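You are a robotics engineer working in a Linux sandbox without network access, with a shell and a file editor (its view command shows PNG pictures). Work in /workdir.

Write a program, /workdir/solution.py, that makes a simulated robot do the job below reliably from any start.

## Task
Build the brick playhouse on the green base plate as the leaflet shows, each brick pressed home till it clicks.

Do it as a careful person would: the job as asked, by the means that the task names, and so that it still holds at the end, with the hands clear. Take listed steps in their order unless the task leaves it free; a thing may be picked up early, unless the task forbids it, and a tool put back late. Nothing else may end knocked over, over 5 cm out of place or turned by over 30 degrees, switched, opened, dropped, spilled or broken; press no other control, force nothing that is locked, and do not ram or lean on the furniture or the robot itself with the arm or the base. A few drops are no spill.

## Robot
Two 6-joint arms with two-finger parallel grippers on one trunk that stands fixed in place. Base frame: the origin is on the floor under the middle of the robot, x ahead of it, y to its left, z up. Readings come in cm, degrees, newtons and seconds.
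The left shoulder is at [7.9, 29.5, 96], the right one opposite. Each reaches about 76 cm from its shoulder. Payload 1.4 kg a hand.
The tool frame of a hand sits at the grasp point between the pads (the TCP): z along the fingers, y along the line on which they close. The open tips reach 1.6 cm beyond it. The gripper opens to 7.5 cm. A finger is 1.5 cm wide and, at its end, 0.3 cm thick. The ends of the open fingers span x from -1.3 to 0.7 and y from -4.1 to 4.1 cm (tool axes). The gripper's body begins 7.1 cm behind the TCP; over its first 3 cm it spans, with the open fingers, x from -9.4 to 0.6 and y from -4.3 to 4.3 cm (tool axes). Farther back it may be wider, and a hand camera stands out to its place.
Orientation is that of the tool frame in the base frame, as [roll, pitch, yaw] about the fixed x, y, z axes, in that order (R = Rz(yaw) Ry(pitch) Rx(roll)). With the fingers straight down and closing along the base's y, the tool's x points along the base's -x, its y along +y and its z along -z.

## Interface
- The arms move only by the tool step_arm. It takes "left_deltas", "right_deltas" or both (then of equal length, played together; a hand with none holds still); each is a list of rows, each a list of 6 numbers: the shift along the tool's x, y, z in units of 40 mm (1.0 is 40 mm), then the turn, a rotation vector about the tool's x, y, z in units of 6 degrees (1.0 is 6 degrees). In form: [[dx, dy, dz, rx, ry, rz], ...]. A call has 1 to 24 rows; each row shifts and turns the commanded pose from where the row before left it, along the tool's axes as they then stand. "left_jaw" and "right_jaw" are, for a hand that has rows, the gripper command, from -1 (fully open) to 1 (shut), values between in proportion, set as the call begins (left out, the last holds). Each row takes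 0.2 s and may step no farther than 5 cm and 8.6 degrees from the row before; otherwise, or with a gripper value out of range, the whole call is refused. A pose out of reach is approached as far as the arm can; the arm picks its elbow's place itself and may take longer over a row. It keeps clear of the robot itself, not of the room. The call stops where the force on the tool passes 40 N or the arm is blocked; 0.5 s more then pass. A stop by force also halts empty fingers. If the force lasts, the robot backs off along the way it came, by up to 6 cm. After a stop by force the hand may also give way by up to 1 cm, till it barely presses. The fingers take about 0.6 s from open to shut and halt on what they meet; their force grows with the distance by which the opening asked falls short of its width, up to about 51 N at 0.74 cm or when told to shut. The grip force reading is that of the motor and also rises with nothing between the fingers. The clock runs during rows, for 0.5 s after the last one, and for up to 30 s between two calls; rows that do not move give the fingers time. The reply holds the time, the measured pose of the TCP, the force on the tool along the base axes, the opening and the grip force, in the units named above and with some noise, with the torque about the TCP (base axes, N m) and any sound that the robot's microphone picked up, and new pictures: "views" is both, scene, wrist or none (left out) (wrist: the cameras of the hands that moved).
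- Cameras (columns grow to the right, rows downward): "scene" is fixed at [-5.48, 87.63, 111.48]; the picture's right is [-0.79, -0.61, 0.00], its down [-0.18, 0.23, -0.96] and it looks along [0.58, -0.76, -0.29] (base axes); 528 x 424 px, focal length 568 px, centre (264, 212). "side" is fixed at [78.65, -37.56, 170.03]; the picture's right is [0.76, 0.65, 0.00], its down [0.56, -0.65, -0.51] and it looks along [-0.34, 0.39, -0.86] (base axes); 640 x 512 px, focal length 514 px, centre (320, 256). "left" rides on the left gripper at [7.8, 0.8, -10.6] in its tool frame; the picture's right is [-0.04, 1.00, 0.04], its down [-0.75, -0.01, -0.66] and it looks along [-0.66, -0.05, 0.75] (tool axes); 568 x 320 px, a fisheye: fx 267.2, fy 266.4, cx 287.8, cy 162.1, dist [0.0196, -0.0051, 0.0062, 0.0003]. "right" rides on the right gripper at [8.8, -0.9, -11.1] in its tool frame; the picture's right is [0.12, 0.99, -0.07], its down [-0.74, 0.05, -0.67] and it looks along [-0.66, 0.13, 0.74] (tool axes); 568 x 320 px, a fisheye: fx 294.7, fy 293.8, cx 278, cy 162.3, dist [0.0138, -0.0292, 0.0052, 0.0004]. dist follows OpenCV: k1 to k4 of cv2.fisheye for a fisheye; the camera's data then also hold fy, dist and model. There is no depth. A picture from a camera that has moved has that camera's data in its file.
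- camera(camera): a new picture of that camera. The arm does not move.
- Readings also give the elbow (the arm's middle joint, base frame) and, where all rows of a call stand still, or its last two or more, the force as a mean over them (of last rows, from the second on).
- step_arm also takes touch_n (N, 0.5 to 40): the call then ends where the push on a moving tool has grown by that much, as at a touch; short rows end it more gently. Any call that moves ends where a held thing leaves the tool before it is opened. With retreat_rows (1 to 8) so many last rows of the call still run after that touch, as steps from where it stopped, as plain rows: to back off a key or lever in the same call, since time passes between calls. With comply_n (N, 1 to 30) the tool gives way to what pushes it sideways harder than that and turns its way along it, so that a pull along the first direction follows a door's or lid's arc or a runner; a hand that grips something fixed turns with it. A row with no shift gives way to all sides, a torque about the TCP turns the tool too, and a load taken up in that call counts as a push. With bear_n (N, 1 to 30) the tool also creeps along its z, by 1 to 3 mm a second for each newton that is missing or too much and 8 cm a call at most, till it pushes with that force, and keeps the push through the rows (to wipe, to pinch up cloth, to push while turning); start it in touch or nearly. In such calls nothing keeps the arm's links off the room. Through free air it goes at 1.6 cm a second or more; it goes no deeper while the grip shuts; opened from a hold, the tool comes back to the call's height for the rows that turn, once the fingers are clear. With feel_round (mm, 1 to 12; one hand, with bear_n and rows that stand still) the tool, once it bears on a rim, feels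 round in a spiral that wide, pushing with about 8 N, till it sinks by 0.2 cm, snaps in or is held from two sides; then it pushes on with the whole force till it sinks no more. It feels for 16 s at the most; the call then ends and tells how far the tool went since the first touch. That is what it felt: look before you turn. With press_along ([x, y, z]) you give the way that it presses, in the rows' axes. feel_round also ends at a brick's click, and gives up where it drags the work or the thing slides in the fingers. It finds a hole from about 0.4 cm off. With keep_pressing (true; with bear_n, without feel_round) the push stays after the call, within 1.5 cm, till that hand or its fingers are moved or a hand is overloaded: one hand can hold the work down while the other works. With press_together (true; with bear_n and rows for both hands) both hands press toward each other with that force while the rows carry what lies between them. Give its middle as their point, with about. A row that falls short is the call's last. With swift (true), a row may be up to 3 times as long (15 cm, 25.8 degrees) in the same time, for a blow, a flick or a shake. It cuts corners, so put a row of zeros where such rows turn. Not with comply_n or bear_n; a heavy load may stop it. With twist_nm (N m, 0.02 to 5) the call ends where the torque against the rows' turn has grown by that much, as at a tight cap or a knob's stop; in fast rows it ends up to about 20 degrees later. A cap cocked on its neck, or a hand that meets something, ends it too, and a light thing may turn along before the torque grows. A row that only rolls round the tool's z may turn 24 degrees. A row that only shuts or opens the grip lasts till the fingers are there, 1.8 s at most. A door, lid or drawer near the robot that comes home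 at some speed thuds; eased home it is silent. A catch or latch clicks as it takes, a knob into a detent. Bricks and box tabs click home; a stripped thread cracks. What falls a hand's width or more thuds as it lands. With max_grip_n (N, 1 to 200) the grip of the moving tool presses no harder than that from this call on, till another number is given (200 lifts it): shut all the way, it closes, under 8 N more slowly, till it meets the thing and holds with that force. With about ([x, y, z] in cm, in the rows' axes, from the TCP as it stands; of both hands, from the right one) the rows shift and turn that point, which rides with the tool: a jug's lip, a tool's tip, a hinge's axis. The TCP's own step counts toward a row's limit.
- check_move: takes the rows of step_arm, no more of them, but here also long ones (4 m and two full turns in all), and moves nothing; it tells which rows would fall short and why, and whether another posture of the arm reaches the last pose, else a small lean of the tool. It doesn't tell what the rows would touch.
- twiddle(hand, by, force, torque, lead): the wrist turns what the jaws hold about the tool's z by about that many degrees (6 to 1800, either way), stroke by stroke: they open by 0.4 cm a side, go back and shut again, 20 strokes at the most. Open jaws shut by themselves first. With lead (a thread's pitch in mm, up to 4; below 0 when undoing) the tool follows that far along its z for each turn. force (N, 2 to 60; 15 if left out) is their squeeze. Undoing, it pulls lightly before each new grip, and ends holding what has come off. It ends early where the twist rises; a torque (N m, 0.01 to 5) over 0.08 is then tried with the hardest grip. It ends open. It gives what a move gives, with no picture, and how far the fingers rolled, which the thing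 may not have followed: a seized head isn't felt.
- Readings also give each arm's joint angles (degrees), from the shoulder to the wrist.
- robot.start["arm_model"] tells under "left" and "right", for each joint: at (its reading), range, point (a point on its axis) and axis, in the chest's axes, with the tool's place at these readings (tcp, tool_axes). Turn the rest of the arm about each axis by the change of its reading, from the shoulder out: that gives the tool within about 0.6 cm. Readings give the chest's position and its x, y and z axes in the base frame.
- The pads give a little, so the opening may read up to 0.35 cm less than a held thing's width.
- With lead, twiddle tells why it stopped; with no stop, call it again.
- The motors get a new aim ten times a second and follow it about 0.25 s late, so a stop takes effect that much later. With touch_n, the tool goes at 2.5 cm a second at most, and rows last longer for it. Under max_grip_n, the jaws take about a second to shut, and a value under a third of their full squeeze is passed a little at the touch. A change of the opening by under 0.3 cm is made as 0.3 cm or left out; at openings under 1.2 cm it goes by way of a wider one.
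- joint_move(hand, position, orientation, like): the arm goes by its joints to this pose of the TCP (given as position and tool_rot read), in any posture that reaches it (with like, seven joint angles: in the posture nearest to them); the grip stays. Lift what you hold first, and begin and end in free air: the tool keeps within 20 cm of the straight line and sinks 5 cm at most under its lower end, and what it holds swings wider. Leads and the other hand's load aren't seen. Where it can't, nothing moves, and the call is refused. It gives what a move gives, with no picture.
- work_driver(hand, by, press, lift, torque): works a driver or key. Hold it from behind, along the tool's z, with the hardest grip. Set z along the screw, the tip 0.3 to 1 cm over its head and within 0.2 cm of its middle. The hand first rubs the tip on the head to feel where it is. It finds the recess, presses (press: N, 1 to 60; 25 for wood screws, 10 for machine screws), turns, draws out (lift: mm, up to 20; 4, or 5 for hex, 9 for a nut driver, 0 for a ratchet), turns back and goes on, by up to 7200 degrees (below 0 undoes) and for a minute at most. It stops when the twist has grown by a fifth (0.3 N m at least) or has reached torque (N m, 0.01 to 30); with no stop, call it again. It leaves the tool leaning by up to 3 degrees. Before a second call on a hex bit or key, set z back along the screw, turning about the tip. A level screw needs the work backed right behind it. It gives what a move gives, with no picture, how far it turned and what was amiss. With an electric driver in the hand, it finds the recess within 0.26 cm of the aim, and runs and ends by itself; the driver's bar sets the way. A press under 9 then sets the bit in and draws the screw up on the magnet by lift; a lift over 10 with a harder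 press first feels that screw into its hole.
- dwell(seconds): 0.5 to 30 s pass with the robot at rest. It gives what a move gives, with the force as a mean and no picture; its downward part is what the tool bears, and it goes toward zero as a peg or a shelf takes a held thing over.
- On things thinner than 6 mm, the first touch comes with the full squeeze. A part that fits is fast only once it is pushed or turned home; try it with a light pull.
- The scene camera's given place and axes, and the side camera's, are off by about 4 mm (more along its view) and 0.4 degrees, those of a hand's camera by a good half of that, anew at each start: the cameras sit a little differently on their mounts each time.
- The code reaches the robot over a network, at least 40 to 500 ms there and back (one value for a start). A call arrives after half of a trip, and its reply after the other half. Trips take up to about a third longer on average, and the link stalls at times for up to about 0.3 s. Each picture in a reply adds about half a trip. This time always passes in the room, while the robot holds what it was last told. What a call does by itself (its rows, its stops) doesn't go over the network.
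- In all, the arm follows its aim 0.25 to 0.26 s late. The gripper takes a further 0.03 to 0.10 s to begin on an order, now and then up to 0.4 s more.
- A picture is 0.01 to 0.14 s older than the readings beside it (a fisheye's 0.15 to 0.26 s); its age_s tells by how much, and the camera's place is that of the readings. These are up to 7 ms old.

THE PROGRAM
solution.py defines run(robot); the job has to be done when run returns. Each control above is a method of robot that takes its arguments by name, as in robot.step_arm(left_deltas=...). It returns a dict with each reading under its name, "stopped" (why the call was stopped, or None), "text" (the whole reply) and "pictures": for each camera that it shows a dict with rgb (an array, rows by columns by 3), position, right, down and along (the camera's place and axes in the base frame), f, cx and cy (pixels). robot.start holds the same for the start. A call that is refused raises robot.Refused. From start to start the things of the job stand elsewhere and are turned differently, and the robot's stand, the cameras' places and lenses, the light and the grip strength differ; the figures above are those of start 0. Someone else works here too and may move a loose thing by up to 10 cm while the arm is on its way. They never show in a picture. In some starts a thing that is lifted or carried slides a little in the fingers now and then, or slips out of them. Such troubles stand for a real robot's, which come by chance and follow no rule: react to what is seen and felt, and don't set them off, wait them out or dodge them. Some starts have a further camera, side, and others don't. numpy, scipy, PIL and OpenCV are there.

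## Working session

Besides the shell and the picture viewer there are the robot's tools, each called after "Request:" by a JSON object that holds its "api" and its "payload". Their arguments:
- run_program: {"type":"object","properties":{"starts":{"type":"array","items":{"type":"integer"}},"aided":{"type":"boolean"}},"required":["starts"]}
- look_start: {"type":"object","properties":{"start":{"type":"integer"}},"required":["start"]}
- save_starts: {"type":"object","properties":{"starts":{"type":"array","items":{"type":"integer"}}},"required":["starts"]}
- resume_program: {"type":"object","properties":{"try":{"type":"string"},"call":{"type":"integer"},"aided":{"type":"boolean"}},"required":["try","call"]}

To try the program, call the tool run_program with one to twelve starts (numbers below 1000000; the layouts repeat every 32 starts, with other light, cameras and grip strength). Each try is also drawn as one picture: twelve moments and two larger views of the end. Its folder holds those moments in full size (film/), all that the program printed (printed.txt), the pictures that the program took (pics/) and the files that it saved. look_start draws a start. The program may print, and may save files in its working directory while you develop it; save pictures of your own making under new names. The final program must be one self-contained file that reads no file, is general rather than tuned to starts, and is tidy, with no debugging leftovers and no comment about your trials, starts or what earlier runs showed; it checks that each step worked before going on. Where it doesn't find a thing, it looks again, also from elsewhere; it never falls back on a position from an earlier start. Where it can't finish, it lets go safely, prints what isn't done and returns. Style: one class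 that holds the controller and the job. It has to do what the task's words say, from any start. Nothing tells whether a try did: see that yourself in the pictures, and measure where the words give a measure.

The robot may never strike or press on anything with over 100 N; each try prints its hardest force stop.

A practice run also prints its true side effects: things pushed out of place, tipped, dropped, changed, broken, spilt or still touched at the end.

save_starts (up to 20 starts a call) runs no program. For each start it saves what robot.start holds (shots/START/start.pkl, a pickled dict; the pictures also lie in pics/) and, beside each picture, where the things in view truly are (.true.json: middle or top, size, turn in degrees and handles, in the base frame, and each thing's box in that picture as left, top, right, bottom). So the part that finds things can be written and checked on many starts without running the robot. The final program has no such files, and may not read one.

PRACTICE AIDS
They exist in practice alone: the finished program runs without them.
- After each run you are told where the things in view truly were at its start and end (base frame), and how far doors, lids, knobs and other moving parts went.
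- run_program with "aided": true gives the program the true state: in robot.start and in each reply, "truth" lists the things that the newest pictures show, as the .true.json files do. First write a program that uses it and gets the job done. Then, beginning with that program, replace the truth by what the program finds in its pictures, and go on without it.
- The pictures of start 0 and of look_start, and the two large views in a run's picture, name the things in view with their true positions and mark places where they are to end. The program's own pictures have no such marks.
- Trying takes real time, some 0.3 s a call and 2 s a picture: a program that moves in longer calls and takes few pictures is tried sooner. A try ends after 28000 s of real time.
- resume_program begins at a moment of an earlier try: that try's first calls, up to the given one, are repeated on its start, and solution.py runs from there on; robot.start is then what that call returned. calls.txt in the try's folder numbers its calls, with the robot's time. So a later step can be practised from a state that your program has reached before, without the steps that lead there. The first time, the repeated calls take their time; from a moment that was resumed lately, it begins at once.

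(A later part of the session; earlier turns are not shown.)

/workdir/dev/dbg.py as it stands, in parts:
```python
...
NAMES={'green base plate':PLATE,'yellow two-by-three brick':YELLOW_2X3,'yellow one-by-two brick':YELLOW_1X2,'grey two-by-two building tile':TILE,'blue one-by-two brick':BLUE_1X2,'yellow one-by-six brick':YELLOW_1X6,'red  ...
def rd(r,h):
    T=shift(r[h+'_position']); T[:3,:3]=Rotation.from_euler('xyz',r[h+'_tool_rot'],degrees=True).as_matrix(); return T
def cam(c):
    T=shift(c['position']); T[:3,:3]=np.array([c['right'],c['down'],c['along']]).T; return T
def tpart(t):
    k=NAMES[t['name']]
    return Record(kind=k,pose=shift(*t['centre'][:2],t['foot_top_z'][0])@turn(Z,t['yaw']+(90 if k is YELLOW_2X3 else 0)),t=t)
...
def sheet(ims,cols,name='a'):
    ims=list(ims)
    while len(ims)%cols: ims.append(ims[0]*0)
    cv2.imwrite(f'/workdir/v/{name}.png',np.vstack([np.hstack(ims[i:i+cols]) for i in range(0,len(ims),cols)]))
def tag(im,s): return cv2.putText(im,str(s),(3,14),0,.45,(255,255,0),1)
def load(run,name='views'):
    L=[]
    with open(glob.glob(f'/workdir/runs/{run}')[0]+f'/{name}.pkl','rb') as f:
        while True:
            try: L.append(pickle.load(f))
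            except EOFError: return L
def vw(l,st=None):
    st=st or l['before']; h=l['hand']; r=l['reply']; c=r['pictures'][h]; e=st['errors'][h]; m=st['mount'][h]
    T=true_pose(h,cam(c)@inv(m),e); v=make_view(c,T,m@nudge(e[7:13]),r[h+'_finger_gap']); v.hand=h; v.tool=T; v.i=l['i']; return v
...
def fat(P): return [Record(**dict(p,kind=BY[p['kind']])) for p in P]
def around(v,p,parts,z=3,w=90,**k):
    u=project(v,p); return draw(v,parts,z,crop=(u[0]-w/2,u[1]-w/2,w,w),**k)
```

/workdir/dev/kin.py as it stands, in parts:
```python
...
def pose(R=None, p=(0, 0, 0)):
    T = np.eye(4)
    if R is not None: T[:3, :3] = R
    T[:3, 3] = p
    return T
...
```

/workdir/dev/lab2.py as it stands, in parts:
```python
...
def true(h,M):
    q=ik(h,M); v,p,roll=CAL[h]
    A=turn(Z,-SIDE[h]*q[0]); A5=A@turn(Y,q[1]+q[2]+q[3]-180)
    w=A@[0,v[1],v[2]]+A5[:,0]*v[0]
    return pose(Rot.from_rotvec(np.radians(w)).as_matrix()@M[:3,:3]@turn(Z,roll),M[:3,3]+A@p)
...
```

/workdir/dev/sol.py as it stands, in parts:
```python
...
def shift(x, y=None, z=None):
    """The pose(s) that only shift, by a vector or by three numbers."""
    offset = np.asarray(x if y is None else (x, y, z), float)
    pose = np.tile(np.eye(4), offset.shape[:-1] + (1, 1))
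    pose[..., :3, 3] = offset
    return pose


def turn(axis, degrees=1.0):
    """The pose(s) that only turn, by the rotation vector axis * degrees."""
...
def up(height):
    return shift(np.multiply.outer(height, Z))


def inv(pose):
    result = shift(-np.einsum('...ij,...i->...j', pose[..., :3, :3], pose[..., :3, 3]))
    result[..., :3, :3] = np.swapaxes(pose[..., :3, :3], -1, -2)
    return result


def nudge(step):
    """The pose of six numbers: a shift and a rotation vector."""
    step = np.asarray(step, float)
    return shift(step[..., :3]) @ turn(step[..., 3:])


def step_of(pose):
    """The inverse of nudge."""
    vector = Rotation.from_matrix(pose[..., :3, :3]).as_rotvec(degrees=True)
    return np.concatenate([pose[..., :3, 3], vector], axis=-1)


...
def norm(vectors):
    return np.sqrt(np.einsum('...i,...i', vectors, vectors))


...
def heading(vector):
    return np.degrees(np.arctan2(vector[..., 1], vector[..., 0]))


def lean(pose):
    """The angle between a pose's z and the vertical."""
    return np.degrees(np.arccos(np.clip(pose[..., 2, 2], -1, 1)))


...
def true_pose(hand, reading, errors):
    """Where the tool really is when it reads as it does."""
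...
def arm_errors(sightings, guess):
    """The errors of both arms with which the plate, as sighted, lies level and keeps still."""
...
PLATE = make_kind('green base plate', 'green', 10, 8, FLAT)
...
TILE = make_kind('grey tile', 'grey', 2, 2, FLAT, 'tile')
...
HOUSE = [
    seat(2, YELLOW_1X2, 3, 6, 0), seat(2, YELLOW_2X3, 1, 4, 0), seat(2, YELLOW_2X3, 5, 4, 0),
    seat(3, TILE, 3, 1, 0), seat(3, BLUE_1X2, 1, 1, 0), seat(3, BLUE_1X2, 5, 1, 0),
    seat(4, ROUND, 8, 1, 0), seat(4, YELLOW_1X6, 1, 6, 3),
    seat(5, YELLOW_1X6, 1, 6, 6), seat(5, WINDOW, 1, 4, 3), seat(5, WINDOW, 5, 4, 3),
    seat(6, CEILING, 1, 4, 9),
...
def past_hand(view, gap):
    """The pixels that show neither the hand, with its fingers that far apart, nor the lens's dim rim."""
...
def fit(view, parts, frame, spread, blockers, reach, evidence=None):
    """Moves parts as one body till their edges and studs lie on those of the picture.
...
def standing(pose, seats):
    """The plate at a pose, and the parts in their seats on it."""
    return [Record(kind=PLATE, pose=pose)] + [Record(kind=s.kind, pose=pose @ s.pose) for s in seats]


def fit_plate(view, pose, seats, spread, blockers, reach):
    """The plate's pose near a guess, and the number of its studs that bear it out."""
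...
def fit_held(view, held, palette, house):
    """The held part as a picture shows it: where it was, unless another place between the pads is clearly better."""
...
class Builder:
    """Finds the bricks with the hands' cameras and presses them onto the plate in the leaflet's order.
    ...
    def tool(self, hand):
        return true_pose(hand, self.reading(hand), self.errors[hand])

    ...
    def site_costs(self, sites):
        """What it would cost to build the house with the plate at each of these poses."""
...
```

Request:
{"api": "run_program", "payload": {"starts": [5,12,14], "aided": true}}

```text
start 5: the program ran to its end; ended at 345 s after 148 calls; force stops 0; side effects: playhouse is still touched; playhouse does not stay where it was left; picture: runs/020_start5/film.png
truly, at the start (base frame, cm): green base plate middle [42.1, 5.0, 74.7], turned -90.0 degrees; yellow two-by-three brick middle [45.8, 40.3, 75.4], turned -121.0 degrees; yellow two-by-three brick middle [30.4, -4.9, 75.4], turned 169.0 degrees; yellow one-by-two brick middle [40.2, 42.9, 75.4], turned -54.0 degrees; grey two-by-two building tile middle [50.1, -22.4, 74.5], turned -177.0 degrees; blue one-by-two brick middle [30.0, 38.8, 75.4], turned 171.0 degrees; blue one-by-two brick middle [32.2, 8.4, 75.4], turned 154.0 degrees; yellow one-by-six brick middle [30.1, -36.1, 75.4], turned 7.0 degrees; red round brick middle [26.6, -25.5, 75.4], turned 116.0 degrees; yellow one-by-six brick middle [31.0, -13.8, 75.4], turned 82.0 degrees; white one-by-two window frame middle [30.9, 31.3, 76.3], turned 91.0 degrees; white one-by-two window frame middle [45.4, -10.0, 76.3], turned 35.0 degrees; white three-by-six building plate middle [35.0, 22.5, 74.7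], turned 82.0 degrees; yellow two-by-three brick middle [38.6, -47.4, 74.5], turned 88.0 degrees; orange two-by-three sloped brick middle [26.8, -11.5, 75.4], turned 171.0 degrees; orange two-by-three sloped brick middle [44.5, -36.1, 75.4], turned -54.0 degrees
truly, at the end (base frame, cm): green base plate middle [23.0, -47.2, 99.1], turned -134.0 degrees; yellow two-by-three brick middle [18.1, -49.2, 100.6], turned 137.0 degrees; yellow two-by-three brick middle [30.4, -4.9, 75.4], turned 169.0 degrees; yellow one-by-two brick middle [19.2, -45.8, 100.9], turned 46.0 degrees; grey two-by-two building tile middle [24.3, -50.6, 99.0], turned 46.0 degrees; blue one-by-two brick middle [30.0, 38.8, 75.4], turned 171.0 degrees; blue one-by-two brick middle [34.2, -0.6, 75.4], turned 152.0 degrees; yellow one-by-six brick middle [30.1, -36.1, 75.4], turned 7.0 degrees; red round brick middle [26.6, -25.5, 75.4], turned 116.0 degrees; yellow one-by-six brick middle [31.0, -13.8, 75.4], turned 82.0 degrees; white one-by-two window frame middle [30.9, 31.3, 76.3], turned 91.0 degrees; white one-by-two window frame middle [45.4, -10.0, 76.3], turned 35.0 degrees; white three-by-six building plate middle [35.0, 22.5, 74.7], turned 82.0 degrees; yellow two-by-three brick middle [22.5, -44.6, 100.8], turned 137.0 degrees; orange two-by-three sloped brick middle [26.8, -11.5, 75.4], turned 171.0 degrees; orange two-by-three sloped brick middle [44.5, -36.1, 75.4], turned -54.0 degrees
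built 4

start 12: the program ran to its end; ended at 319 s after 150 calls; force stops 0; side effects: playhouse is still touched; playhouse is still touched; playhouse does not stay where it was left; playhouse does not stay where it was left; playhouse does not stay where it was left; picture: runs/020_start12/film.png
truly, at the start (base frame, cm): green base plate middle [37.8, 2.5, 75.1], turned 172.0 degrees; yellow two-by-three brick middle [48.7, 17.7, 75.7], turned -120.0 degrees; yellow two-by-three brick middle [29.8, 33.8, 75.7], turned -128.0 degrees; yellow one-by-two brick middle [46.3, 46.3, 75.7], turned -44.0 degrees; grey two-by-two building tile middle [44.0, -20.0, 74.9], turned -107.0 degrees; blue one-by-two brick middle [31.6, 44.2, 75.7], turned 173.0 degrees; blue one-by-two brick middle [46.5, 24.3, 75.7], turned -92.0 degrees; yellow one-by-six brick middle [36.3, -37.1, 75.7], turned -115.0 degrees; red round brick middle [54.0, -27.2, 75.7], turned -114.0 degrees; yellow one-by-six brick middle [36.9, -14.5, 75.7], turned 69.0 degrees; white one-by-two window frame middle [47.1, 35.9, 76.7], turned 84.0 degrees; white one-by-two window frame middle [31.3, 18.2, 76.7], turned -131.0 degrees; white three-by-six building plate middle [39.5, 18.6, 75.1], turned 92.0 degrees; yellow two-by-three brick middle [45.1, 42.3, 75.7], turned -173.0 degrees; orange two-by-three sloped brick middle [40.4, 33.6, 75.7], turned 79.0 degrees; orange two-by-three sloped brick middle [30.2, -28.6, 75.3], turned -80.0 degrees
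truly, at the end (base frame, cm): green base plate middle [25.4, -51.8, 98.8], turned 48.0 degrees; yellow two-by-three brick middle [48.7, 17.7, 75.7], turned -120.0 degrees; yellow two-by-three brick middle [26.1, -54.6, 99.9], turned 138.0 degrees; yellow one-by-two brick middle [29.5, -53.3, 99.9], turned 47.0 degrees; grey two-by-two building tile middle [24.2, -48.4, 99.5], turned -133.0 degrees; blue one-by-two brick middle [31.6, 44.2, 75.7], turned 173.0 degrees; blue one-by-two brick middle [32.1, -0.3, 79.1], turned 171.0 degrees; yellow one-by-six brick middle [36.3, -37.1, 75.7], turned -115.0 degrees; red round brick middle [54.0, -27.2, 75.7], turned -114.0 degrees; yellow one-by-six brick middle [36.9, -14.5, 75.7], turned 69.0 degrees; white one-by-two window frame middle [47.1, 35.9, 76.7], turned 84.0 degrees; white one-by-two window frame middle [31.3, 18.2, 76.7], turned -131.0 degrees; white three-by-six building plate middle [39.5, 18.6, 75.1], turned 92.0 degrees; yellow two-by-three brick middle [30.5, -49.9, 100.0], turned -42.0 degrees; orange two-by-three sloped brick middle [40.4, 33.6, 75.7], turned 79.0 degrees; orange two-by-three sloped brick middle [30.2, -28.6, 75.3], turned -80.0 degrees
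built 4

start 14: the program ran to its end; ended at 424 s after 179 calls; force stops 0; side effects: none; picture: runs/020_start14/film.png
truly, at the start (base frame, cm): green base plate middle [41.0, 1.6, 75.1], turned 168.0 degrees; yellow two-by-three brick middle [42.9, 42.6, 75.7], turned 112.0 degrees; yellow two-by-three brick middle [40.7, -16.0, 75.7], turned -138.0 degrees; yellow one-by-two brick middle [33.4, 48.1, 74.8], turned -144.0 degrees; grey two-by-two building tile middle [44.1, -42.2, 74.5], turned -125.0 degrees; blue one-by-two brick middle [37.8, 49.6, 74.8], turned -89.0 degrees; blue one-by-two brick middle [54.5, 14.8, 75.7], turned -126.0 degrees; yellow one-by-six brick middle [51.9, -23.9, 75.7], turned -94.0 degrees; red round brick middle [32.2, -29.9, 75.7], turned 95.0 degrees; yellow one-by-six brick middle [35.1, -16.7, 75.7], turned -123.0 degrees; white one-by-two window frame middle [25.9, 35.9, 76.7], turned 67.0 degrees; white one-by-two window frame middle [28.7, 17.3, 76.7], turned 76.0 degrees; white three-by-six building plate middle [37.6, 20.1, 75.1], turned 133.0 degrees; yellow two-by-three brick middle [46.4, -28.8, 75.7], turned -65.0 degrees; orange two-by-three sloped brick middle [35.0, 32.3, 75.7], turned 136.0 degrees; orange two-by-three sloped brick middle [46.8, 21.6, 75.7], turned 172.0 degrees
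truly, at the end (base frame, cm): green base plate middle [40.8, 1.0, 75.1], turned 168.0 degrees; yellow two-by-three brick middle [36.6, 4.3, 76.4], turned 78.0 degrees; yellow two-by-three brick middle [40.7, -16.0, 75.7], turned -138.0 degrees; yellow one-by-two brick middle [40.1, 5.2, 76.4], turned -12.0 degrees; grey two-by-two building tile middle [38.6, -1.8, 75.5], turned -12.0 degrees; blue one-by-two brick middle [41.5, -3.3, 76.4], turned 168.0 degrees; blue one-by-two brick middle [35.3, -1.9, 76.4], turned -12.0 degrees; yellow one-by-six brick middle [51.9, -23.9, 75.7], turned -94.0 degrees; red round brick middle [38.2, -25.8, 75.7], turned 93.0 degrees; yellow one-by-six brick middle [35.1, -16.7, 75.7], turned -123.0 degrees; white one-by-two window frame middle [25.9, 35.9, 76.7], turned 67.0 degrees; white one-by-two window frame middle [28.8, 17.3, 76.7], turned 76.0 degrees; white three-by-six building plate middle [37.6, 20.1, 75.1], turned 133.0 degrees; yellow two-by-three brick middle [42.9, 3.0, 76.4], turned -102.0 degrees; orange two-by-three sloped brick middle [35.0, 32.3, 75.7], turned 136.0 degrees; orange two-by-three sloped brick middle [46.8, 21.6, 75.7], turned 172.0 degrees
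built 6
```

```bash
cd /workdir; ./lg 020_start5 "held sc|pick|grip"; tail -qn 3 runs/020_start1*/log.txt
```

```text
[55|23] survey {} [.77 .77 .8 .8 ] mat [16.48 42.43]
site [ 9.05 13.42]
[55|23] === seat 0 yellow 1x2 brick t 148.7 cpu 8
[68|26] seat [.12 .31 1.55] aside [.19 .11] rot [-.1 -.1 -.7] Fz .8
[72|27] seat [ .08 -.17 .37] aside [-.19 .08] rot [-.4 -.2 .2] Fz 2.1
[73|28] seat [ . -.05 .22] aside [.02 .01] rot [-.2 -.2 .1] Fz 1.7
[74|28] heard click
[74|28] engaged ['click'] slant 1
[78|29] HOME ['click'] 0
[78|29] === seat 1 yellow 2x3 brick t 193.4 cpu 9
[88|32] seat [-.86 -.14 2.9 ] aside [-.28 -.88] rot [ .1 -.2 -.5] Fz -.2
[92|33] seat [ .01 -.33 2.85] aside [-.46 . ] rot [-.3 .2 . ] Fz .9
[93|34] seat [ .09 -.06 .43] aside [-.13 .08] rot [ .1 -.5 .4] Fz 4.2
[94|35] seat [.05 .01 .44] aside [-.06 .05] rot [ .2 -. -.3] Fz 4.0
[95|36] seat [.07 .01 .42] aside [-.05 .06] rot [ .5 -.6 -.5] Fz 19.4
[96|37] seat [.12 .03 .47] aside [-.06 .11] rot [-.7 . -.6] Fz 4.7
[97|38] seat [.13 .01 .43] aside [-.05 .13] rot [ .6 -.5 -.5] Fz 21.8
[98|39] seat [-.02 -. .37] aside [-.03 -.02] rot [-1.1 .5 -.2] Fz 3.3
[99|39] heard click
[99|39] engaged ['click'] slant 0
[103|40] HOME ['click'] 0
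[103|40] === seat 2 yellow 2x3 brick t 249.7 cpu 10
[117|43] seat [.24 .28 4.44] aside [-.47 -.23] rot [ .1 -.1 -.1] Fz 1.2
[121|44] seat [-.02 .02 .34] aside [-.03 .02] rot [ .2 -.3 -.1] Fz 4.3
[122|44] heard click
[122|44] engaged ['click'] slant 11
[126|45] HOME ['click'] 0
[126|45] === seat 3 grey tile t 295.5 cpu 12
[137|48] seat [-.06 .01 2.47] aside [-.14 .02] rot [-.7 -.5 -.2] Fz .1
[140|49] seat [.08 .01 .25] aside [-. .01] rot [-.1 -.4 -.1] Fz 3.0
[141|49] heard click
[141|49] engaged ['click'] slant 11
[145|50] HOME ['click'] 0
[145|50] === seat 4 blue 1x2 brick t 332.4 cpu 14
step 3: the blue 1x2 brick is not where it was; trying again
EXC LookupError()
[148|51] END built 4 t 345.0 cpu 14
step 3: the base plate is not where it was; trying again
EXC LookupError()
[150|48] END built 4 t 318.8 cpu 19
step 4: the red round brick is not where it was; trying again
EXC LookupError()
[179|69] END built 6 t 423.9 cpu 20
```

```bash
cd /workdir/dev; cat > t1.py <<'E'
from dbg import *
ims=[]
for s in (5,12,14):
    C=load('020_start%d'%s,'calls'); L=load('020_start%d'%s)
    i=[n for n,c in enumerate(C) if abs((c['k'].get('gap') or 0)-3.45)<.01][0]
    for c in C[i-2:i+3]: h=c['hand']; print(s,c['n'],c['k'].get('gap'),c['reply'][h+'_finger_gap'],c['reply'][h+'_gripper_force'],c['reading'][:3,3],c['reply'][h+'_wrist_force'][2])
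    for l in [l for l in L if l['call']<C[i]['n']][-1:]+[l for l in L if l['call']>C[i]['n']][:1]:
        v=vw(l); ims.append(tag(around(v,(v.tool@up(1.5))[:3,3],[],z=2,w=130,mask=False),s))
    print([(round(c['k']['gap'],2),c['reply'][c['hand']+'_finger_gap']) for c in C if c['k'].get('gap') and c['k']['gap']<7][:12])
sheet(ims,6)
E
python t1.py | sed 's/np.float64//g'; cd ..; ./lg 020_start12 "held sc|pick|grip|HOME|heard" ;  ./lg 020_start14 "held sc|pick|grip|HOME|heard"
```

```text
5 141 None 3.04 56.9 [44.42  3.53 76.57] 20.0
5 142 None 3.04 56.8 [44.52  3.69 76.9 ] 0.0
5 143 3.45 3.25 0.1 [44.56  3.68 76.93] -0.3
5 144 None 3.25 0.2 [44.54  3.55 80.93] -1.8
5 145 None 3.25 0.0 [44.52  3.55 80.88] -1.6
[((3.4), 3.42), ((3.4), 3.42), ((2.4), 2.46), ((6.6), 6.55), ((6.6), 6.55), ((5.6), 5.68), ((6.6), 6.61), ((6.6), 6.61), ((5.6), 5.68), ((5.0), 4.96), ((5.0), 4.96), ((3.45), 3.25)]
12 132 None 3.07 53.7 [34.66  0.51 76.87] 17.0
12 133 None 3.07 53.3 [34.7   0.52 77.27] 0.1
12 134 3.45 3.23 0.0 [34.8   0.48 77.25] -1.2
12 135 None 3.23 0.1 [34.74  0.2  81.14] -2.1
12 136 None 3.23 0.1 [34.72  0.22 81.1 ] -2.4
[((2.38), 2.43), ((2.74), 2.72), ((2.4), 2.46), ((6.6), 6.56), ((6.6), 6.56), ((5.6), 5.66), ((6.6), 6.56), ((6.6), 6.56), ((5.6), 5.66), ((4.61), 4.61), ((4.84), 4.9), ((3.45), 3.23)]
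14 125 None 3.05 59.2 [38.8  -0.67 76.91] 18.1
14 126 None 3.05 58.7 [39.03 -0.78 77.23] 3.4
14 127 3.45 3.28 0.1 [38.95 -0.72 77.2 ] 2.2
14 128 None 3.46 0.1 [39.03 -0.82 81.26] 0.0
14 129 None 3.46 0.1 [39.03 -0.82 81.24] -0.7
[((4.74), 4.7), ((4.95), 5.0), ((4.0), 4.06), ((6.6), 6.65), ((6.6), 6.65), ((5.6), 5.58), ((6.6), 6.6), ((6.6), 6.6), ((5.6), 5.66), ((4.93), 4.96), ((5.0), 4.96), ((3.45), 3.28)]
[50|21] survey {} [.74 .76 .77 .81] mat [17.02 42.16]
site [4.14 4.92]
[50|21] === seat 0 yellow 1x2 brick t 125.5 cpu 11
[64|24] seat [ 1.2 -.32 1.01] aside [-1.32 -.12] rot [ .4 -.7 -.3] Fz -.1
[67|25] seat [.11 .15 .94] aside [-.16 .16] rot [-.1 .2 -.1] Fz -1.1
[69|26] seat [ .06 -. .17] aside [.01 .02] rot [ .1 -.7 -.1] Fz 2.5
[70|26] engaged ['click'] slant 11
[74|27] === seat 1 yellow 2x3 brick t 173.2 cpu 12
[86|30] seat [-.37 .06 4.6 ] aside [ .24 -.02] rot [ . -.4 . ] Fz .9
[89|31] seat [ .06 -.03 .24] aside [-.01 -.01] rot [ .1 -.3 -.2] Fz 6.0
[90|31] engaged ['click'] slant 0
[94|32] === seat 2 yellow 2x3 brick t 207.6 cpu 13
[104|35] seat [ .27 -.02 4.28] aside [-.41 .02] rot [ .4 -.3 .2] Fz .0
[106|36] seat [ .2 -.02 .32] aside [-.19 .02] rot [ .1 -.3 -.4] Fz .8
[107|37] seat [ .08 -.04 .21] aside [-.01 -.02] rot [-.1 -.1 -.2] Fz 2.9
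[108|37] engaged ['click'] slant 0
[112|38] === seat 3 grey tile t 242.3 cpu 14
[124|41] seat [ 1.63 -.43 1.71] aside [-.01 -1.67] rot [-.4 -.3 .4] Fz .0
[129|42] seat [ .04 -.03 .94] aside [-.1 -.03] rot [ .1 -.1 .1] Fz -.6
[130|43] seat [-.21 -.18 .24] aside [.27 .17] rot [-.3 .6 -.1] Fz .8
[131|44] seat [-.07 .05 .19] aside [.04 .08] rot [-.1 .2 -.1] Fz 3.0
[132|44] engaged ['click'] slant 1
[136|45] === seat 4 blue 1x2 brick t 289.6 cpu 17
step 3: the base plate is not where it was; trying again
EXC LookupError()
[150|48] END built 4 t 318.8 cpu 19
[36|16] survey {} [.72 .73 .75 .76] mat [16.23 42.37]
site [11.21 12.09]
[36|16] === seat 0 yellow 1x2 brick t 87.0 cpu 7
[49|19] seat [.6 1.11 1.55] aside [1.09 .36] rot [-. -1.8 -.1] Fz 1.3
[52|20] seat [.06 . .96] aside [-.1 .05] rot [ .2 -.3 .1] Fz .1
[53|21] seat [-.01 -.02 .26] aside [ .01 -.01] rot [.3 .6 .2] Fz 2.2
[54|21] engaged ['click'] slant 1
[58|22] === seat 1 yellow 2x3 brick t 135.2 cpu 7
[69|25] seat [.04 .25 4.15] aside [-.11 .25] rot [ .2 -.3 -.2] Fz -.4
[72|26] seat [ .03 -. .29] aside [-.01 . ] rot [-.2 .3 -.4] Fz 4.7
[73|26] engaged ['click'] slant 0
[77|27] === seat 2 yellow 2x3 brick t 168.5 cpu 8
[90|30] seat [ .24 -.12 2.91] aside [-.43 -.07] rot [-.1 .1 -.4] Fz .0
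[91|31] seat [ .27 -.09 .35] aside [-.3 -.03] rot [ .2 -.1 .1] Fz 5.2
[92|32] seat [ .06 -.03 .27] aside [-.02 -.01] rot [ . -.2 .1] Fz 4.0
[93|32] engaged ['click'] slant 11
[97|33] === seat 3 grey tile t 210.6 cpu 10
[107|36] seat [-.07 .16 2.14] aside [-.33 .1 ] rot [-.1 -1.5 -.1] Fz .2
[110|37] seat [ .17 -.01 .33] aside [-.03 -.17] rot [ .4 -.2 .1] Fz 3.1
[111|38] seat [-.08 -.11 .33] aside [.13 .05] rot [ .1 -.1 -.1] Fz 5.3
[112|39] seat [-.1 .08 .3 ] aside [-.03 .12] rot [-.2 . -.1] Fz 3.7
[113|40] seat [-.1 .09 .3 ] aside [-.04 .12] rot [-.2 -.2 -.1] Fz 19.8
[114|41] seat [ .04 -. .33] aside [-.01 -.04] rot [ .3 -. -.1] Fz 3.6
[115|42] seat [ .04 -.02 .3 ] aside [ .03 -.04] rot [-.3 -.7 .3] Fz 19.8
[116|43] seat [ .04 -.06 .36] aside [ .03 -.05] rot [ .7 -.1 -.1] Fz 4.3
[117|44] seat [.05 .01 .25] aside [ .05 -.05] rot [ . -1.7 .2] Fz 18.9
[118|45] seat [-.04 -.03 .27] aside [.09 .03] rot [ .8 -1.1 -.4] Fz 6.3
[119|46] seat [-.04 -.03 .24] aside [.11 .03] rot [-.2 -1.7 .1] Fz 19.1
[120|47] seat [ .02 -.02 .27] aside [ .07 -.03] rot [ 1.3 -2.4 -.3] Fz 5.0
[121|48] seat [ .01 -.03 .27] aside [ .07 -.02] rot [-.5 -.3 .3] Fz 19.3
[122|49] seat [-.04 .04 .28] aside [.01 .05] rot [ 1.8 -2.1 -.4] Fz 4.6
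[123|50] seat [-.06 .03 .28] aside [.02 .06] rot [-.3 -.5 . ] Fz 20.3
[124|51] seat [.04 .14 .17] aside [-.01 -.01] rot [ 2.3 -2.3 -.3] Fz 5.1
[125|51] engaged ['click'] slant 7
[129|52] === seat 4 blue 1x2 brick t 302.0 cpu 16
[142|55] seat [-.08 .19 2.8 ] aside [-.01 .16] rot [ .1 -.4 .1] Fz .8
[144|56] seat [ .07 -.02 .15] aside [ .04 -. ] rot [-.1 -.3 .1] Fz 3.1
[145|56] engaged ['click'] slant 0
[149|57] === seat 5 blue 1x2 brick t 346.7 cpu 17
[161|61] seat [.22 .19 3.33] aside [-.36 .22] rot [-.2 -1.7 -.2] Fz .4
[163|62] seat [ .22 -.1 .36] aside [-.26 -.06] rot [ .5 -.2 .1] Fz 3.4
[164|63] seat [ .25 -.31 .38] aside [-.34 -.26] rot [ .6 -.5 -.1] Fz 5.2
[165|64] seat [.07 .06 .37] aside [-.09 .08] rot [-.1 .1 -.5] Fz 4.6
[166|65] seat [.08 .06 .37] aside [-.1 .07] rot [-.1 .6 -.4] Fz 21.1
[167|66] seat [.16 .09 .36] aside [-.16 .12] rot [-.1 -.3 -.8] Fz 5.4
[168|67] seat [ .07 -.02 .22] aside [ .02 -. ] rot [ .1 -. -.4] Fz 5.5
[169|67] engaged ['click', 'pop'] slant 9
[176|68] === seat 6 red round brick t 413.9 cpu 20
step 4: the red round brick is not where it was; trying again
EXC LookupError()
[179|69] END built 6 t 423.9 cpu 20
```

View /workdir/v/a.png

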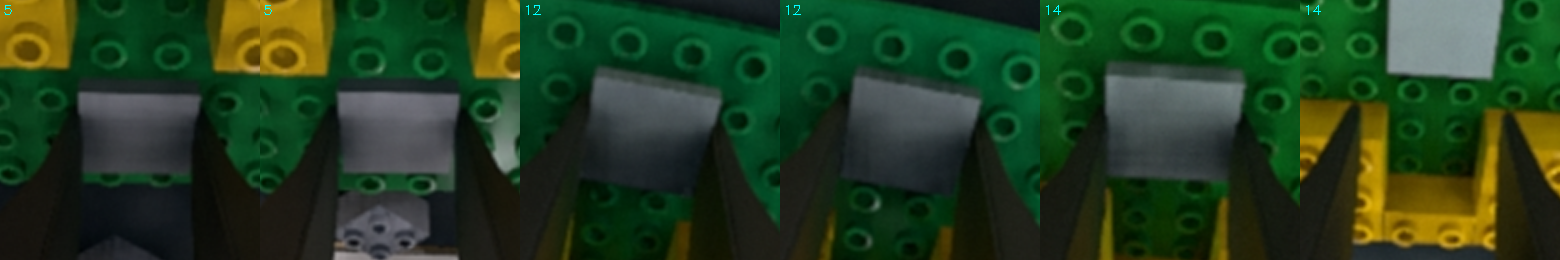

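```bash
cd /workdir/dev
../lg 020_start14 "seat \[|HOME" | sed -n '/seat 3/,/seat 4/p'; cat > t1.py <<'E'
from dbg import *
ims=[]; L=load('020_start14')
for i in (34,35,39,41,45,49,50,51):
    l=L[i]; v=vw(l); st=L[i+1]['before'] if L[i+1]['before']['held'] else l['before']
    P=standing(l['plate'],HOUSE[:3])
    if st['held']: h=fat([st['held']])[0]; h.pose=v.tool@h.pose; P.append(h)
    v.open=past_hand(v,3.9)
    ims.append(tag(around(v,(v.tool@up(1.5))[:3,3],P,z=3,w=110,mask=False,label=False),i))
sheet(ims,4)
E
python t1.py
```

```text
[97|33] === seat 3 grey tile t 210.6 cpu 10
[97|33] pick grey tile [ 43.75 -42.45 74.3 ] lean 12 sc .75
[102|34] grip right sc .78 slant 9 miss [ .2 -.04 .04] {'left': .1, 'right': -.05}
[105|35] held sc .75 [-.01 -.01 .15 . .38 . ] gap 3.06
[107|36] held sc .75 [-.03 .01 .02 . -1.36 -. ] gap 3.06
[110|37] held sc .75 [-. -.01 . . -.02 . ] gap 3.06
[111|38] held sc .75 [-. .01 -. . -.05 -. ] gap 3.06
[112|39] held sc .75 [-. . .01 . -.02 -. ] gap 3.06
[113|40] held sc .75 [-. -. -. -. -.04 . ] gap 3.06
[114|41] held sc .75 [-. -. -. -. -.03 -. ] gap 3.06
[115|42] held sc .75 [ .01 -. -.02 -. -.09 . ] gap 3.05
[116|43] held sc .75 [ .01 . -.02 -. -.08 -. ] gap 3.05
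[117|44] held sc .75 [-.06 -. .08 -. -1.41 -. ] gap 3.05
[118|45] held sc .75 [-. -. . . .01 . ] gap 3.05
[119|46] held sc .75 [-.01 -. -.01 . -1.4 . ] gap 3.05
[120|47] held sc .75 [ .01 . -.01 -. -. . ] gap 3.05
[121|48] held sc .75 [ . . . . . -.] gap 3.05
[122|49] held sc .75 [ .01 -. -.01 . -.02 -. ] gap 3.05
[123|50] held sc .75 [ . . -. . .01 -. ] gap 3.05
[124|51] held sc .75 [-. . .01 . . -. ] gap 3.05
[125|51] heard click
[125|51] engaged ['click'] slant 7
[129|52] === seat 4 blue 1x2 brick t 302.0 cpu 16
```

View /workdir/v/a.png

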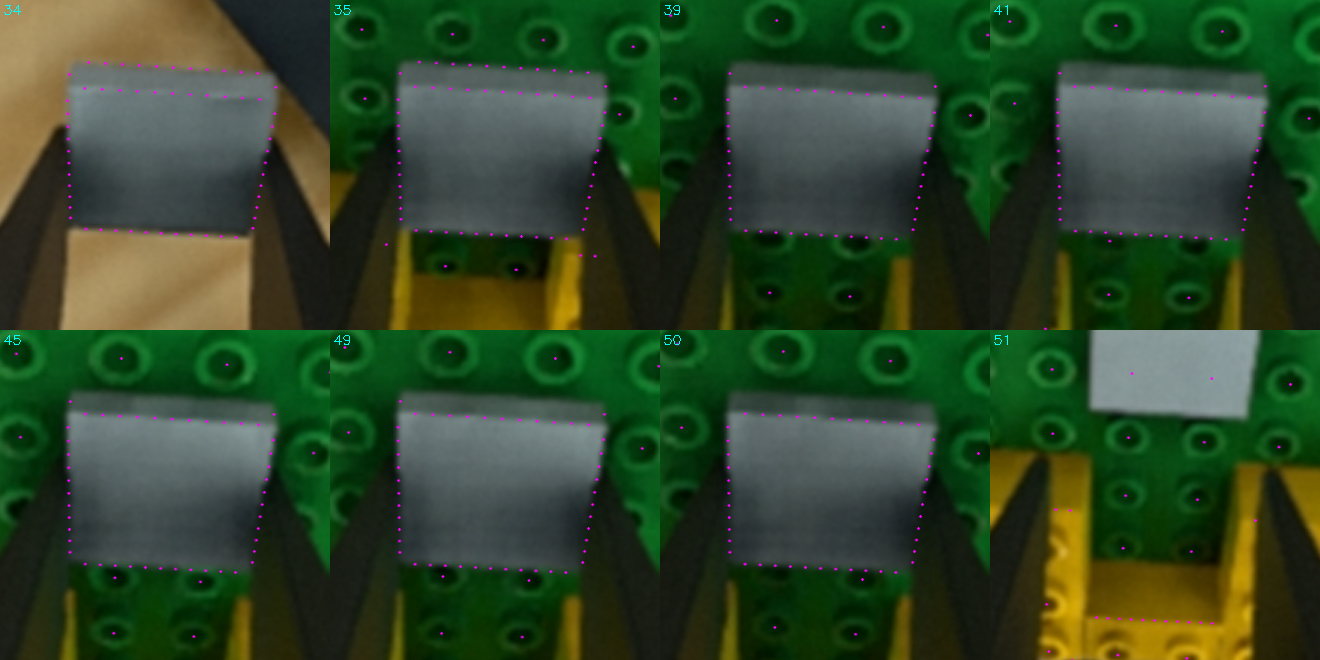

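```bash
cd /workdir/dev; ls ../runs/020_start14/pics | sed -n '5,8p'; cat > tbias.py <<'E'
from dbg import *
from PIL import Image
for run in sorted(glob.glob('/workdir/runs/'+sys.argv[1])):
    r=run.split('/')[-1]; L=load(r); C=load(r,'calls')
    J=[(f,json.load(open(f))) for f in sorted(glob.glob(run+'/pics/*.json')) if 'true' not in f]
    for c in C:
        if c['reply'].get('heard')!='click' or c['k'].get('views')!='wrist': continue
        l=dict([l for l in L if l['call']<c['n']][-1]); st=l['before']; h=c['hand']
        p=(c['reading']@st['mount'][h])[:3,3]
        f,j=min(J,key=lambda x:norm(np.array(x[1]['position'])-p))
        lens={k:np.array(v) if isinstance(v,list) else v for k,v in j.items()}|{'rgb':np.array(Image.open(f[:-5]+'.png'))}
        l['reply']=dict(c['reply'],pictures={h:lens}); v=vw(l); held=fat([st['held']])[0]; built=HOUSE[:st['built']]; place=HOUSE[st['built']]
        car=[Record(kind=held.kind,pose=v.tool@held.pose)]
        plate,n=fit_plate(v,l['plate'],built,(.6,.6,.3,.6,.6,3),car,.55)
        plate=fit(v,standing(plate,built),plate,(.3,.3,.3,1,1,1),car,.15).motion@plate
        out=[]
        for doubt in (.08,.5):
            held.doubt=doubt; F=fit_held(v,held,st['palette'][h],standing(plate,built))
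            T=inv(v.tool)@plate@place.pose@turn(Z,np.arange(0,360,90)); T=T[np.argmax([np.trace((inv(t)@F.pose)[:3,:3]) for t in T])]
            d=(F.pose-T)[:3,3]; ray=(inv(v.tool)@v.pose-T)[:3,3]; up_=T[:3,2]; a=d-ray*(d@up_)/(ray@up_)
            out+=['h %5.2f'%(d@up_),a[:2],step_of(F.pose@inv(T))[3:].round(1),'%.2f'%F.score]
        print(r[9:],h[0],'%-10s'%held.kind.name[:10],*out)
E
python tbias.py '020*'
```

```text
000_scene.json
000_scene.png
000_side.json
000_side.png
12 l yellow 1x2 h -0.09 [-0.03  0.02] [-0.2 -0.4 -0.1] 0.72 h -0.06 [-0.03  0.02] [-0.2 -0.6 -0.1] 0.71
12 l yellow 2x3 h -0.07 [-0.02 -0.01] [ 0.3 -0.5 -0.2] 0.82 h -0.07 [-0.02 -0.01] [ 0.2 -0.6 -0.2] 0.82
12 l yellow 2x3 h -0.10 [-0.01 -0.02] [ 0.  -0.3 -0.2] 0.83 h -0.11 [-0.01 -0.02] [ 0.  -0.4 -0.2] 0.84
12 r grey tile  h -0.23 [-0.01 -0.02] [-0.1 -0.3 -0.3] 0.60 h -0.26 [-0.01 -0.02] [-0.1 -0.9 -0.3] 0.61
14 l yellow 1x2 h -0.02 [-0.02 -0.  ] [ 0.5 -0.1  0. ] 0.81 h  0.02 [-0.04 -0.  ] [ 0.5 -0.7  0. ] 0.81
14 l yellow 2x3 h -0.06 [-0.01  0.  ] [ 0.1  0.1 -0.5] 0.81 h -0.05 [-0.02  0.  ] [ 0.1 -0.1 -0.5] 0.81
14 r yellow 2x3 h -0.06 [-0.02 -0.01] [-0.  -0.4  0.1] 0.84 h -0.06 [-0.03 -0.01] [-0.  -0.5  0.1] 0.84
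14 r grey tile  h -0.18 [-0.02 -0.01] [-0.1 -0.5 -0. ] 0.67 h -0.26 [-0.03 -0.01] [-0.1 -0.7 -0. ] 0.68
14 l blue 1x2 b h -0.12 [-0.01 -0.01] [-0.2 -0.1  0. ] 0.72 h -0.14 [-0.02 -0.01] [-0.2 -0.7  0. ] 0.72
5 l yellow 1x2 h -0.02 [-0.02 -0.01] [ 0.2 -0.3 -0. ] 0.76 h  0.00 [-0.02 -0.01] [ 0.2 -0.3 -0. ] 0.76
5 l yellow 2x3 h  0.03 [-0.03 -0.02] [ 0.3 -0.1  0.1] 0.85 h  0.03 [-0.03 -0.02] [ 0.3 -0.3  0.1] 0.84
5 r yellow 2x3 h  0.01 [-0.05  0.02] [-0.2 -0.1 -0. ] 0.69 h  0.05 [-0.04  0.03] [-0.2 -0.1 -0. ] 0.70
5 r grey tile  h -0.09 [0.01 0.01] [ 0.1 -0.1 -0.1] 0.71 h -0.14 [-0.    0.01] [ 0.1 -0.7 -0.1] 0.72
```

```bash
cd /workdir/dev
cat > tsite.py <<'E'
from dbg import *
def world(n):
    st=pickle.load(open(f'/workdir/shots/{n}/start.pkl','rb'))
    b=Builder(Record(start=st)); T={}
    for f in glob.glob(f'/workdir/shots/{n}/pics/*.true.json'):
        j=json.load(open(f)); j=j if isinstance(j,list) else j['things']
        for t in j: T[(t['name'],tuple(t.get('centre') or t.get('middle') or t.get('top')))]=t
    return b,list(T.values())
if __name__=='__main__':
  for n in range(32):
    b,T=world(n)
    if n==0: print([t for t in T if t['name'] not in NAMES][:3])
    P=[tpart(t) for t in T if t['name'] in NAMES]; pl=[p for p in P if p.kind is PLATE]
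    if not pl: print(n,'no plate'); continue
    b.plate=pl[0].pose; b.loose=[p for p in P if p.kind is not PLATE]
    b.mat=Record(pose=shift(b.plate[:3,3]),half=np.array([16,42]))
    out=[]
    for d in (0,4,8,12,16,20):
        S=shift(-d,0,0)@b.plate@turn(Z,np.arange(0,360,15)); c=b.site_costs(S); out.append('%4.0f/%2.0f@%3d'%(min(c[0],c[12]),c.min(),heading(S[c.argmin(),:3,0])%360))
    print('%2d'%n,b.plate[:2,3].round(0),'%4d'%heading(b.plate[:3,0]),*out)
E
python tsite.py
```

```text
[]
 0 [51. 14.]    3   34/29@ 62   29/25@ 62   27/23@ 32   24/19@ 62   21/18@ 92   21/16@ 62
 1 [48. -7.]  -26   19/18@319   11/10@349    7/ 6@ 19    4/ 2@ 49    5/ 2@ 63   13/ 2@259
 2 [57. -6.]   84  174/50@ 24  156/29@324   21/17@324   13/ 9@324    7/ 5@ 24    3/ 2@ 38
 3 [45. -3.] -179    6/ 4@121    2/ 1@ 46    1/ 1@ 31    1/ 0@ 60    5/ 0@ 90   12/ 2@ 90
 4 [55. 13.]   95   37/35@ 49   29/24@ 64   22/18@ 64   18/16@ 80   14/13@ 64   11/11@125
 5 [42.  5.]  -89    6/ 4@ 45    2/ 1@135    1/ 0@135    1/ 0@120    1/ 1@ 90  258/26@  0
 6 [ 66. -12.]  -78  919/316@ 27  919/182@ 27  664/47@ 41  288/37@ 87   28/28@117   25/25@102
 7 [57. -9.] -136   54/54@ 43   47/41@344   39/29@103   32/23@329   28/19@344   20/16@ 13
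 8 [53.  3.] -109  168/38@  9   36/24@ 40   18/18@ 54   14/14@ 54   13/12@129   12/12@115
 9 [54.  7.]  -91   43/37@ 14   23/18@ 43   11/ 8@ 59    6/ 6@ 73    3/ 3@149    2/ 1@134
10 [51.  3.]  -97   26/22@ 38   13/11@ 38    6/ 5@ 53    3/ 2@128    2/ 2@128    1/ 1@113
11 [46. 10.]    3   24/18@ 62   18/15@ 62   14/12@122   11/10@153   13/10@138   18/10@ 92
12 [38.  2.]  172    2/ 1@ 51    1/ 1@ 96    3/ 0@ 96   13/ 1@ 96  146/38@126  279/277@187
13 [ 45. -18.]   -1   26/22@314   23/18@314   21/17@284   18/13@299   23/13@284   31/13@269
14 [41.  2.]  168    5/ 3@ 47    3/ 2@ 47    2/ 2@ 78    6/ 1@ 92   18/ 3@ 92  152/142@288
15 [46. -1.]  -13   16/14@ 32   11/ 9@ 62    8/ 7@ 46    7/ 7@ 46    9/ 6@ 77   19/ 7@ 92
16 [52. -3.]  119   48/27@ 28   25/14@104    7/ 7@ 28    5/ 4@ 43    3/ 3@ 43    3/ 2@ 59
17 [62. -1.]  -92  688/560@357  319/193@ 26   66/57@357   46/42@357   34/32@ 71   29/27@ 41
18 [58. 16.]  -86  282/35@  3   27/25@ 48   21/18@ 64   17/15@ 48   15/14@ 33   12/12@ 64
19 [41.  9.]  157    9/ 8@ 81    6/ 5@126    5/ 4@142    8/ 5@111   20/ 7@ 97  156/147@292
20 [48. 11.] -175   23/15@ 64   16/11@ 50   11/ 8@ 80    8/ 5@125    8/ 4@140   11/ 3@ 95
21 [38. -0.]   82    4/ 3@ 51    3/ 3@127    2/ 2@ 82    4/ 3@ 97  260/38@127  281/276@187
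22 [58. -6.] -157   60/59@  7   41/39@323   29/27@ 98   21/19@323   16/16@ 22   13/13@ 53
23 [ 63. -10.] -162  194/191@ 33   66/66@ 18   52/51@  2   40/35@333   31/29@122   27/24@318
24 [43.  6.]  -84    6/ 4@ 66    2/ 2@126    2/ 1@126    1/ 0@126    1/ 1@ 96   28/25@111
25 [46.  1.]   98    9/ 6@ 38    3/ 2@ 52    2/ 1@ 38    1/ 1@128    0/ 0@ 83    1/ 1@ 98
26 [41. -0.]  -98    3/ 2@ 52    1/ 1@ 52    0/ 0@ 82    0/ 0@ 82    5/ 3@ 97  258/145@186
27 [51. 10.]   18   29/22@ 48   20/17@ 63   16/11@ 63   10/ 9@ 93    8/ 5@123    9/ 4@138
28 [50.  4.]  -46   49/41@ 43   42/31@ 73   31/26@ 59   24/24@134   24/24@134   24/23@104
29 [54. -7.]  -82  301/57@323   43/43@ 23   38/33@323   30/29@353   27/25@ 23   24/23@ 37
30 [55.  6.]  -85   63/53@350   44/40@ 19   31/26@ 49   26/24@ 65   22/21@ 65   21/20@140
31 [50. -4.]  -88   22/19@  1   10/ 9@  1    5/ 4@ 62    3/ 1@ 46    1/ 1@ 46    1/ 1@ 77
```

```bash
cd /workdir/dev; cat > t1.py <<'E'
from dbg import *
L=load('020_start12'); st=L[-3]['before']
print({h:e for h,e in st['errors'].items()})
for l in L[:46]:
    pl=[t for t in l['reply']['truth'] if 'base plate' in t['name']]
    if l['studs'] and pl and l['i']>8:
        v=vw(l); print(l['i'],l['hand'][0],l['studs'],'d %d'%norm(v.pose[:3,3]-l['plate'][:3,3]),(l['plate']-tpart(pl[0]).pose)[:3,3].round(1),'yaw %d'%heading(v.tool[:3,0]),'lead',(l['before']['aim'][l['hand']]-rd(l['reply'],l['hand']))[:3,3].round(1))
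E
python t1.py | tr -s ' '
```

```text
{'left': array([ 0.74, -3.42, -1.09, -0.2 , -0.42, 0.12, 1.26, 0.04, 0.11, 0.19, -0.16, 0.02, -0.02]), 'right': array([ 0.12, 3.38, 0.77, 0.37, -0.38, -0.12, -2.2 , -0.21, -0.06, -0.04, 0.04, -0.03, 0.12])}
9 r 76 d 29 [-0.2 1. 0.2] yaw -163 lead [-0.1 0. 0.2]
10 r 58 d 32 [ 0.2 0.1 -0.3] yaw -141 lead [ 0. -0. 0.2]
11 r 72 d 45 [ 1. -1.1 -1.1] yaw 174 lead [-0. 0. 0.]
12 r 14 d 43 [ 1.5 0.8 -1.5] yaw 177 lead [-0. -0. -0.1]
13 l 38 d 33 [-1.2 0.1 0.3] yaw 161 lead [-0.1 -0.1 -0.1]
16 r 67 d 40 [ 1. -0.8 -1.1] yaw -178 lead [-0.1 0. -0.1]
18 r 48 d 31 [ 0.5 0.2 -0.7] yaw -157 lead [-0.1 0. -0.1]
23 l 57 d 18 [-0.5 0.6 0.6] yaw 170 lead [-0.2 -0. -0.3]
24 l 53 d 19 [-0.6 0.5 0.7] yaw 169 lead [-0.1 -0.2 0.2]
25 l 51 d 18 [-0.4 0.4 0.6] yaw 169 lead [ 0.2 -0.2 -0.7]
26 l 60 d 21 [-0.5 0.5 0.6] yaw 169 lead [ 0.1 -0.1 0.3]
29 l 42 d 23 [-0.3 0.6 0.3] yaw 169 lead [-0.1 -0.1 -0.3]
30 l 38 d 19 [-0.4 0.5 0.3] yaw 169 lead [-0. 0.1 -0.9]
31 l 55 d 23 [-0.3 0.6 0.3] yaw 169 lead [ 0.1 -0.2 0.2]
34 l 38 d 19 [-0.3 0.7 0.3] yaw 169 lead [-0. -0.1 -0.3]
35 l 42 d 16 [-0.3 0.6 0.2] yaw 169 lead [-0.2 0.2 -1.3]
36 l 41 d 16 [-0.4 0.7 0.3] yaw 169 lead [-0.2 0.2 -1.2]
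37 l 48 d 20 [-0.4 0.7 0.3] yaw 169 lead [ 0. -0.1 0.2]
38 r 23 d 26 [ 1.3 0.4 -0.4] yaw 161 lead [-0. 0.1 -0.2]
39 r 18 d 26 [ 1.3 0.5 -0.4] yaw 160 lead [0.1 0. 0.3]
40 r 35 d 19 [-0.3 1. 0.1] yaw -101 lead [-0.1 -0.1 -0.2]
41 r 39 d 18 [-0.3 1.1 0.1] yaw -100 lead [-0. 0.1 0.4]
42 r 38 d 18 [-0.3 1. 0.1] yaw -100 lead [-0.2 0.1 -0.5]
43 r 41 d 17 [-0.3 1.1 0.1] yaw -100 lead [-0.1 -0. -0.5]
```

```bash
cd /workdir/dev; cat > t1.py <<'E'
from dbg import *
for s,ns,ne in ((12,21,44),(5,23,49),(14,16,68)):
    L=load('020_start%d'%s); S=[]
    for l in L[:ne]:
        pl=[t for t in l['reply']['truth'] if 'base plate' in t['name']]
        if l['studs'] and pl:
            v=vw(l); st=l['before']; h=l['hand']
            car=fat([st['held']]) if st['held'] else []
            for c in car: c.pose=v.tool@c.pose
            p,n=fit_plate(v,l['plate'],HOUSE[:st['built']],(2,2,2,4,4,5),car,.55)
            if n: S.append(Record(i=l['i'],n=n,hand=h,reading=cam(v.lens)@inv(st['mount'][h]),mount=st['mount'][h],plate=inv(v.pose)@p,T=tpart(pl[0]).pose))
    for name,e in (('old',L[-1]['before']['errors']),('survey',None),('all',None)):
        t=time.time(); e=e or arm_errors([x for x in S if x.n>=25 and (x.i<ns or name=='all')],L[-1]['before']['errors'])
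        P=[true_pose(x.hand,x.reading,e[x.hand])@x.mount@nudge(e[x.hand][7:])@x.plate for x in S]
        D=np.array([np.r_[(p-x.T)[:3,3],(heading(p[:3,0])-heading(x.T[:3,0])+90)%180-90,lean(p)] for p,x in zip(P,S)])
        print(s,name,'mean',D.mean(0),'sd',D.std(0),'max',np.abs(D-D.mean(0)).max(0),'%.1fs'%(time.time()-t))
E
python t1.py | tr -s ' '
```

```text
12 old mean [-0.12 0.57 0.09 -2.08 0.49] sd [0.55 0.47 0.43 0.36 0.43] max [1.42 1.7 1.24 0.67 1.32] 0.0s
12 survey mean [-0.79 0.4 0.15 0.16 0.42] sd [0.16 0.3 0.25 0.36 0.34] max [0.45 0.8 0.58 0.61 0.6 ] 0.1s
12 all mean [-0.83 0.23 0.17 -0.13 0.43] sd [0.14 0.27 0.24 0.36 0.35] max [0.47 0.8 0.56 0.59 0.7 ] 0.1s
5 old mean [-0.13 0.07 -0.02 -1.03 0.54] sd [0.34 0.37 0.41 0.28 0.53] max [1.18 1.42 1.28 0.65 1.32] 0.0s
5 survey mean [-0.58 0.09 0.08 -0.05 0.55] sd [0.12 0.27 0.29 0.27 0.49] max [0.34 0.9 0.83 0.63 1.11] 0.1s
5 all mean [-0.39 -0.06 0.04 -0.21 0.52] sd [0.13 0.29 0.32 0.27 0.5 ] max [0.34 1.09 0.89 0.61 1.09] 0.2s
14 old mean [-0.06 0.48 0.08 0.31 0.38] sd [0.24 0.18 0.22 0.16 0.41] max [1.39 0.83 0.86 0.36 1.35] 0.0s
14 survey mean [-0.34 0.65 0.11 -0.4 0.36] sd [0.3 0.14 0.22 0.16 0.4 ] max [1.69 0.38 0.92 0.4 1.16] 0.1s
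14 all mean [-0.28 0.68 0.14 0.16 0.35] sd [0.26 0.11 0.21 0.23 0.39] max [1.59 0.38 0.88 0.52 1.13] 0.2s
```

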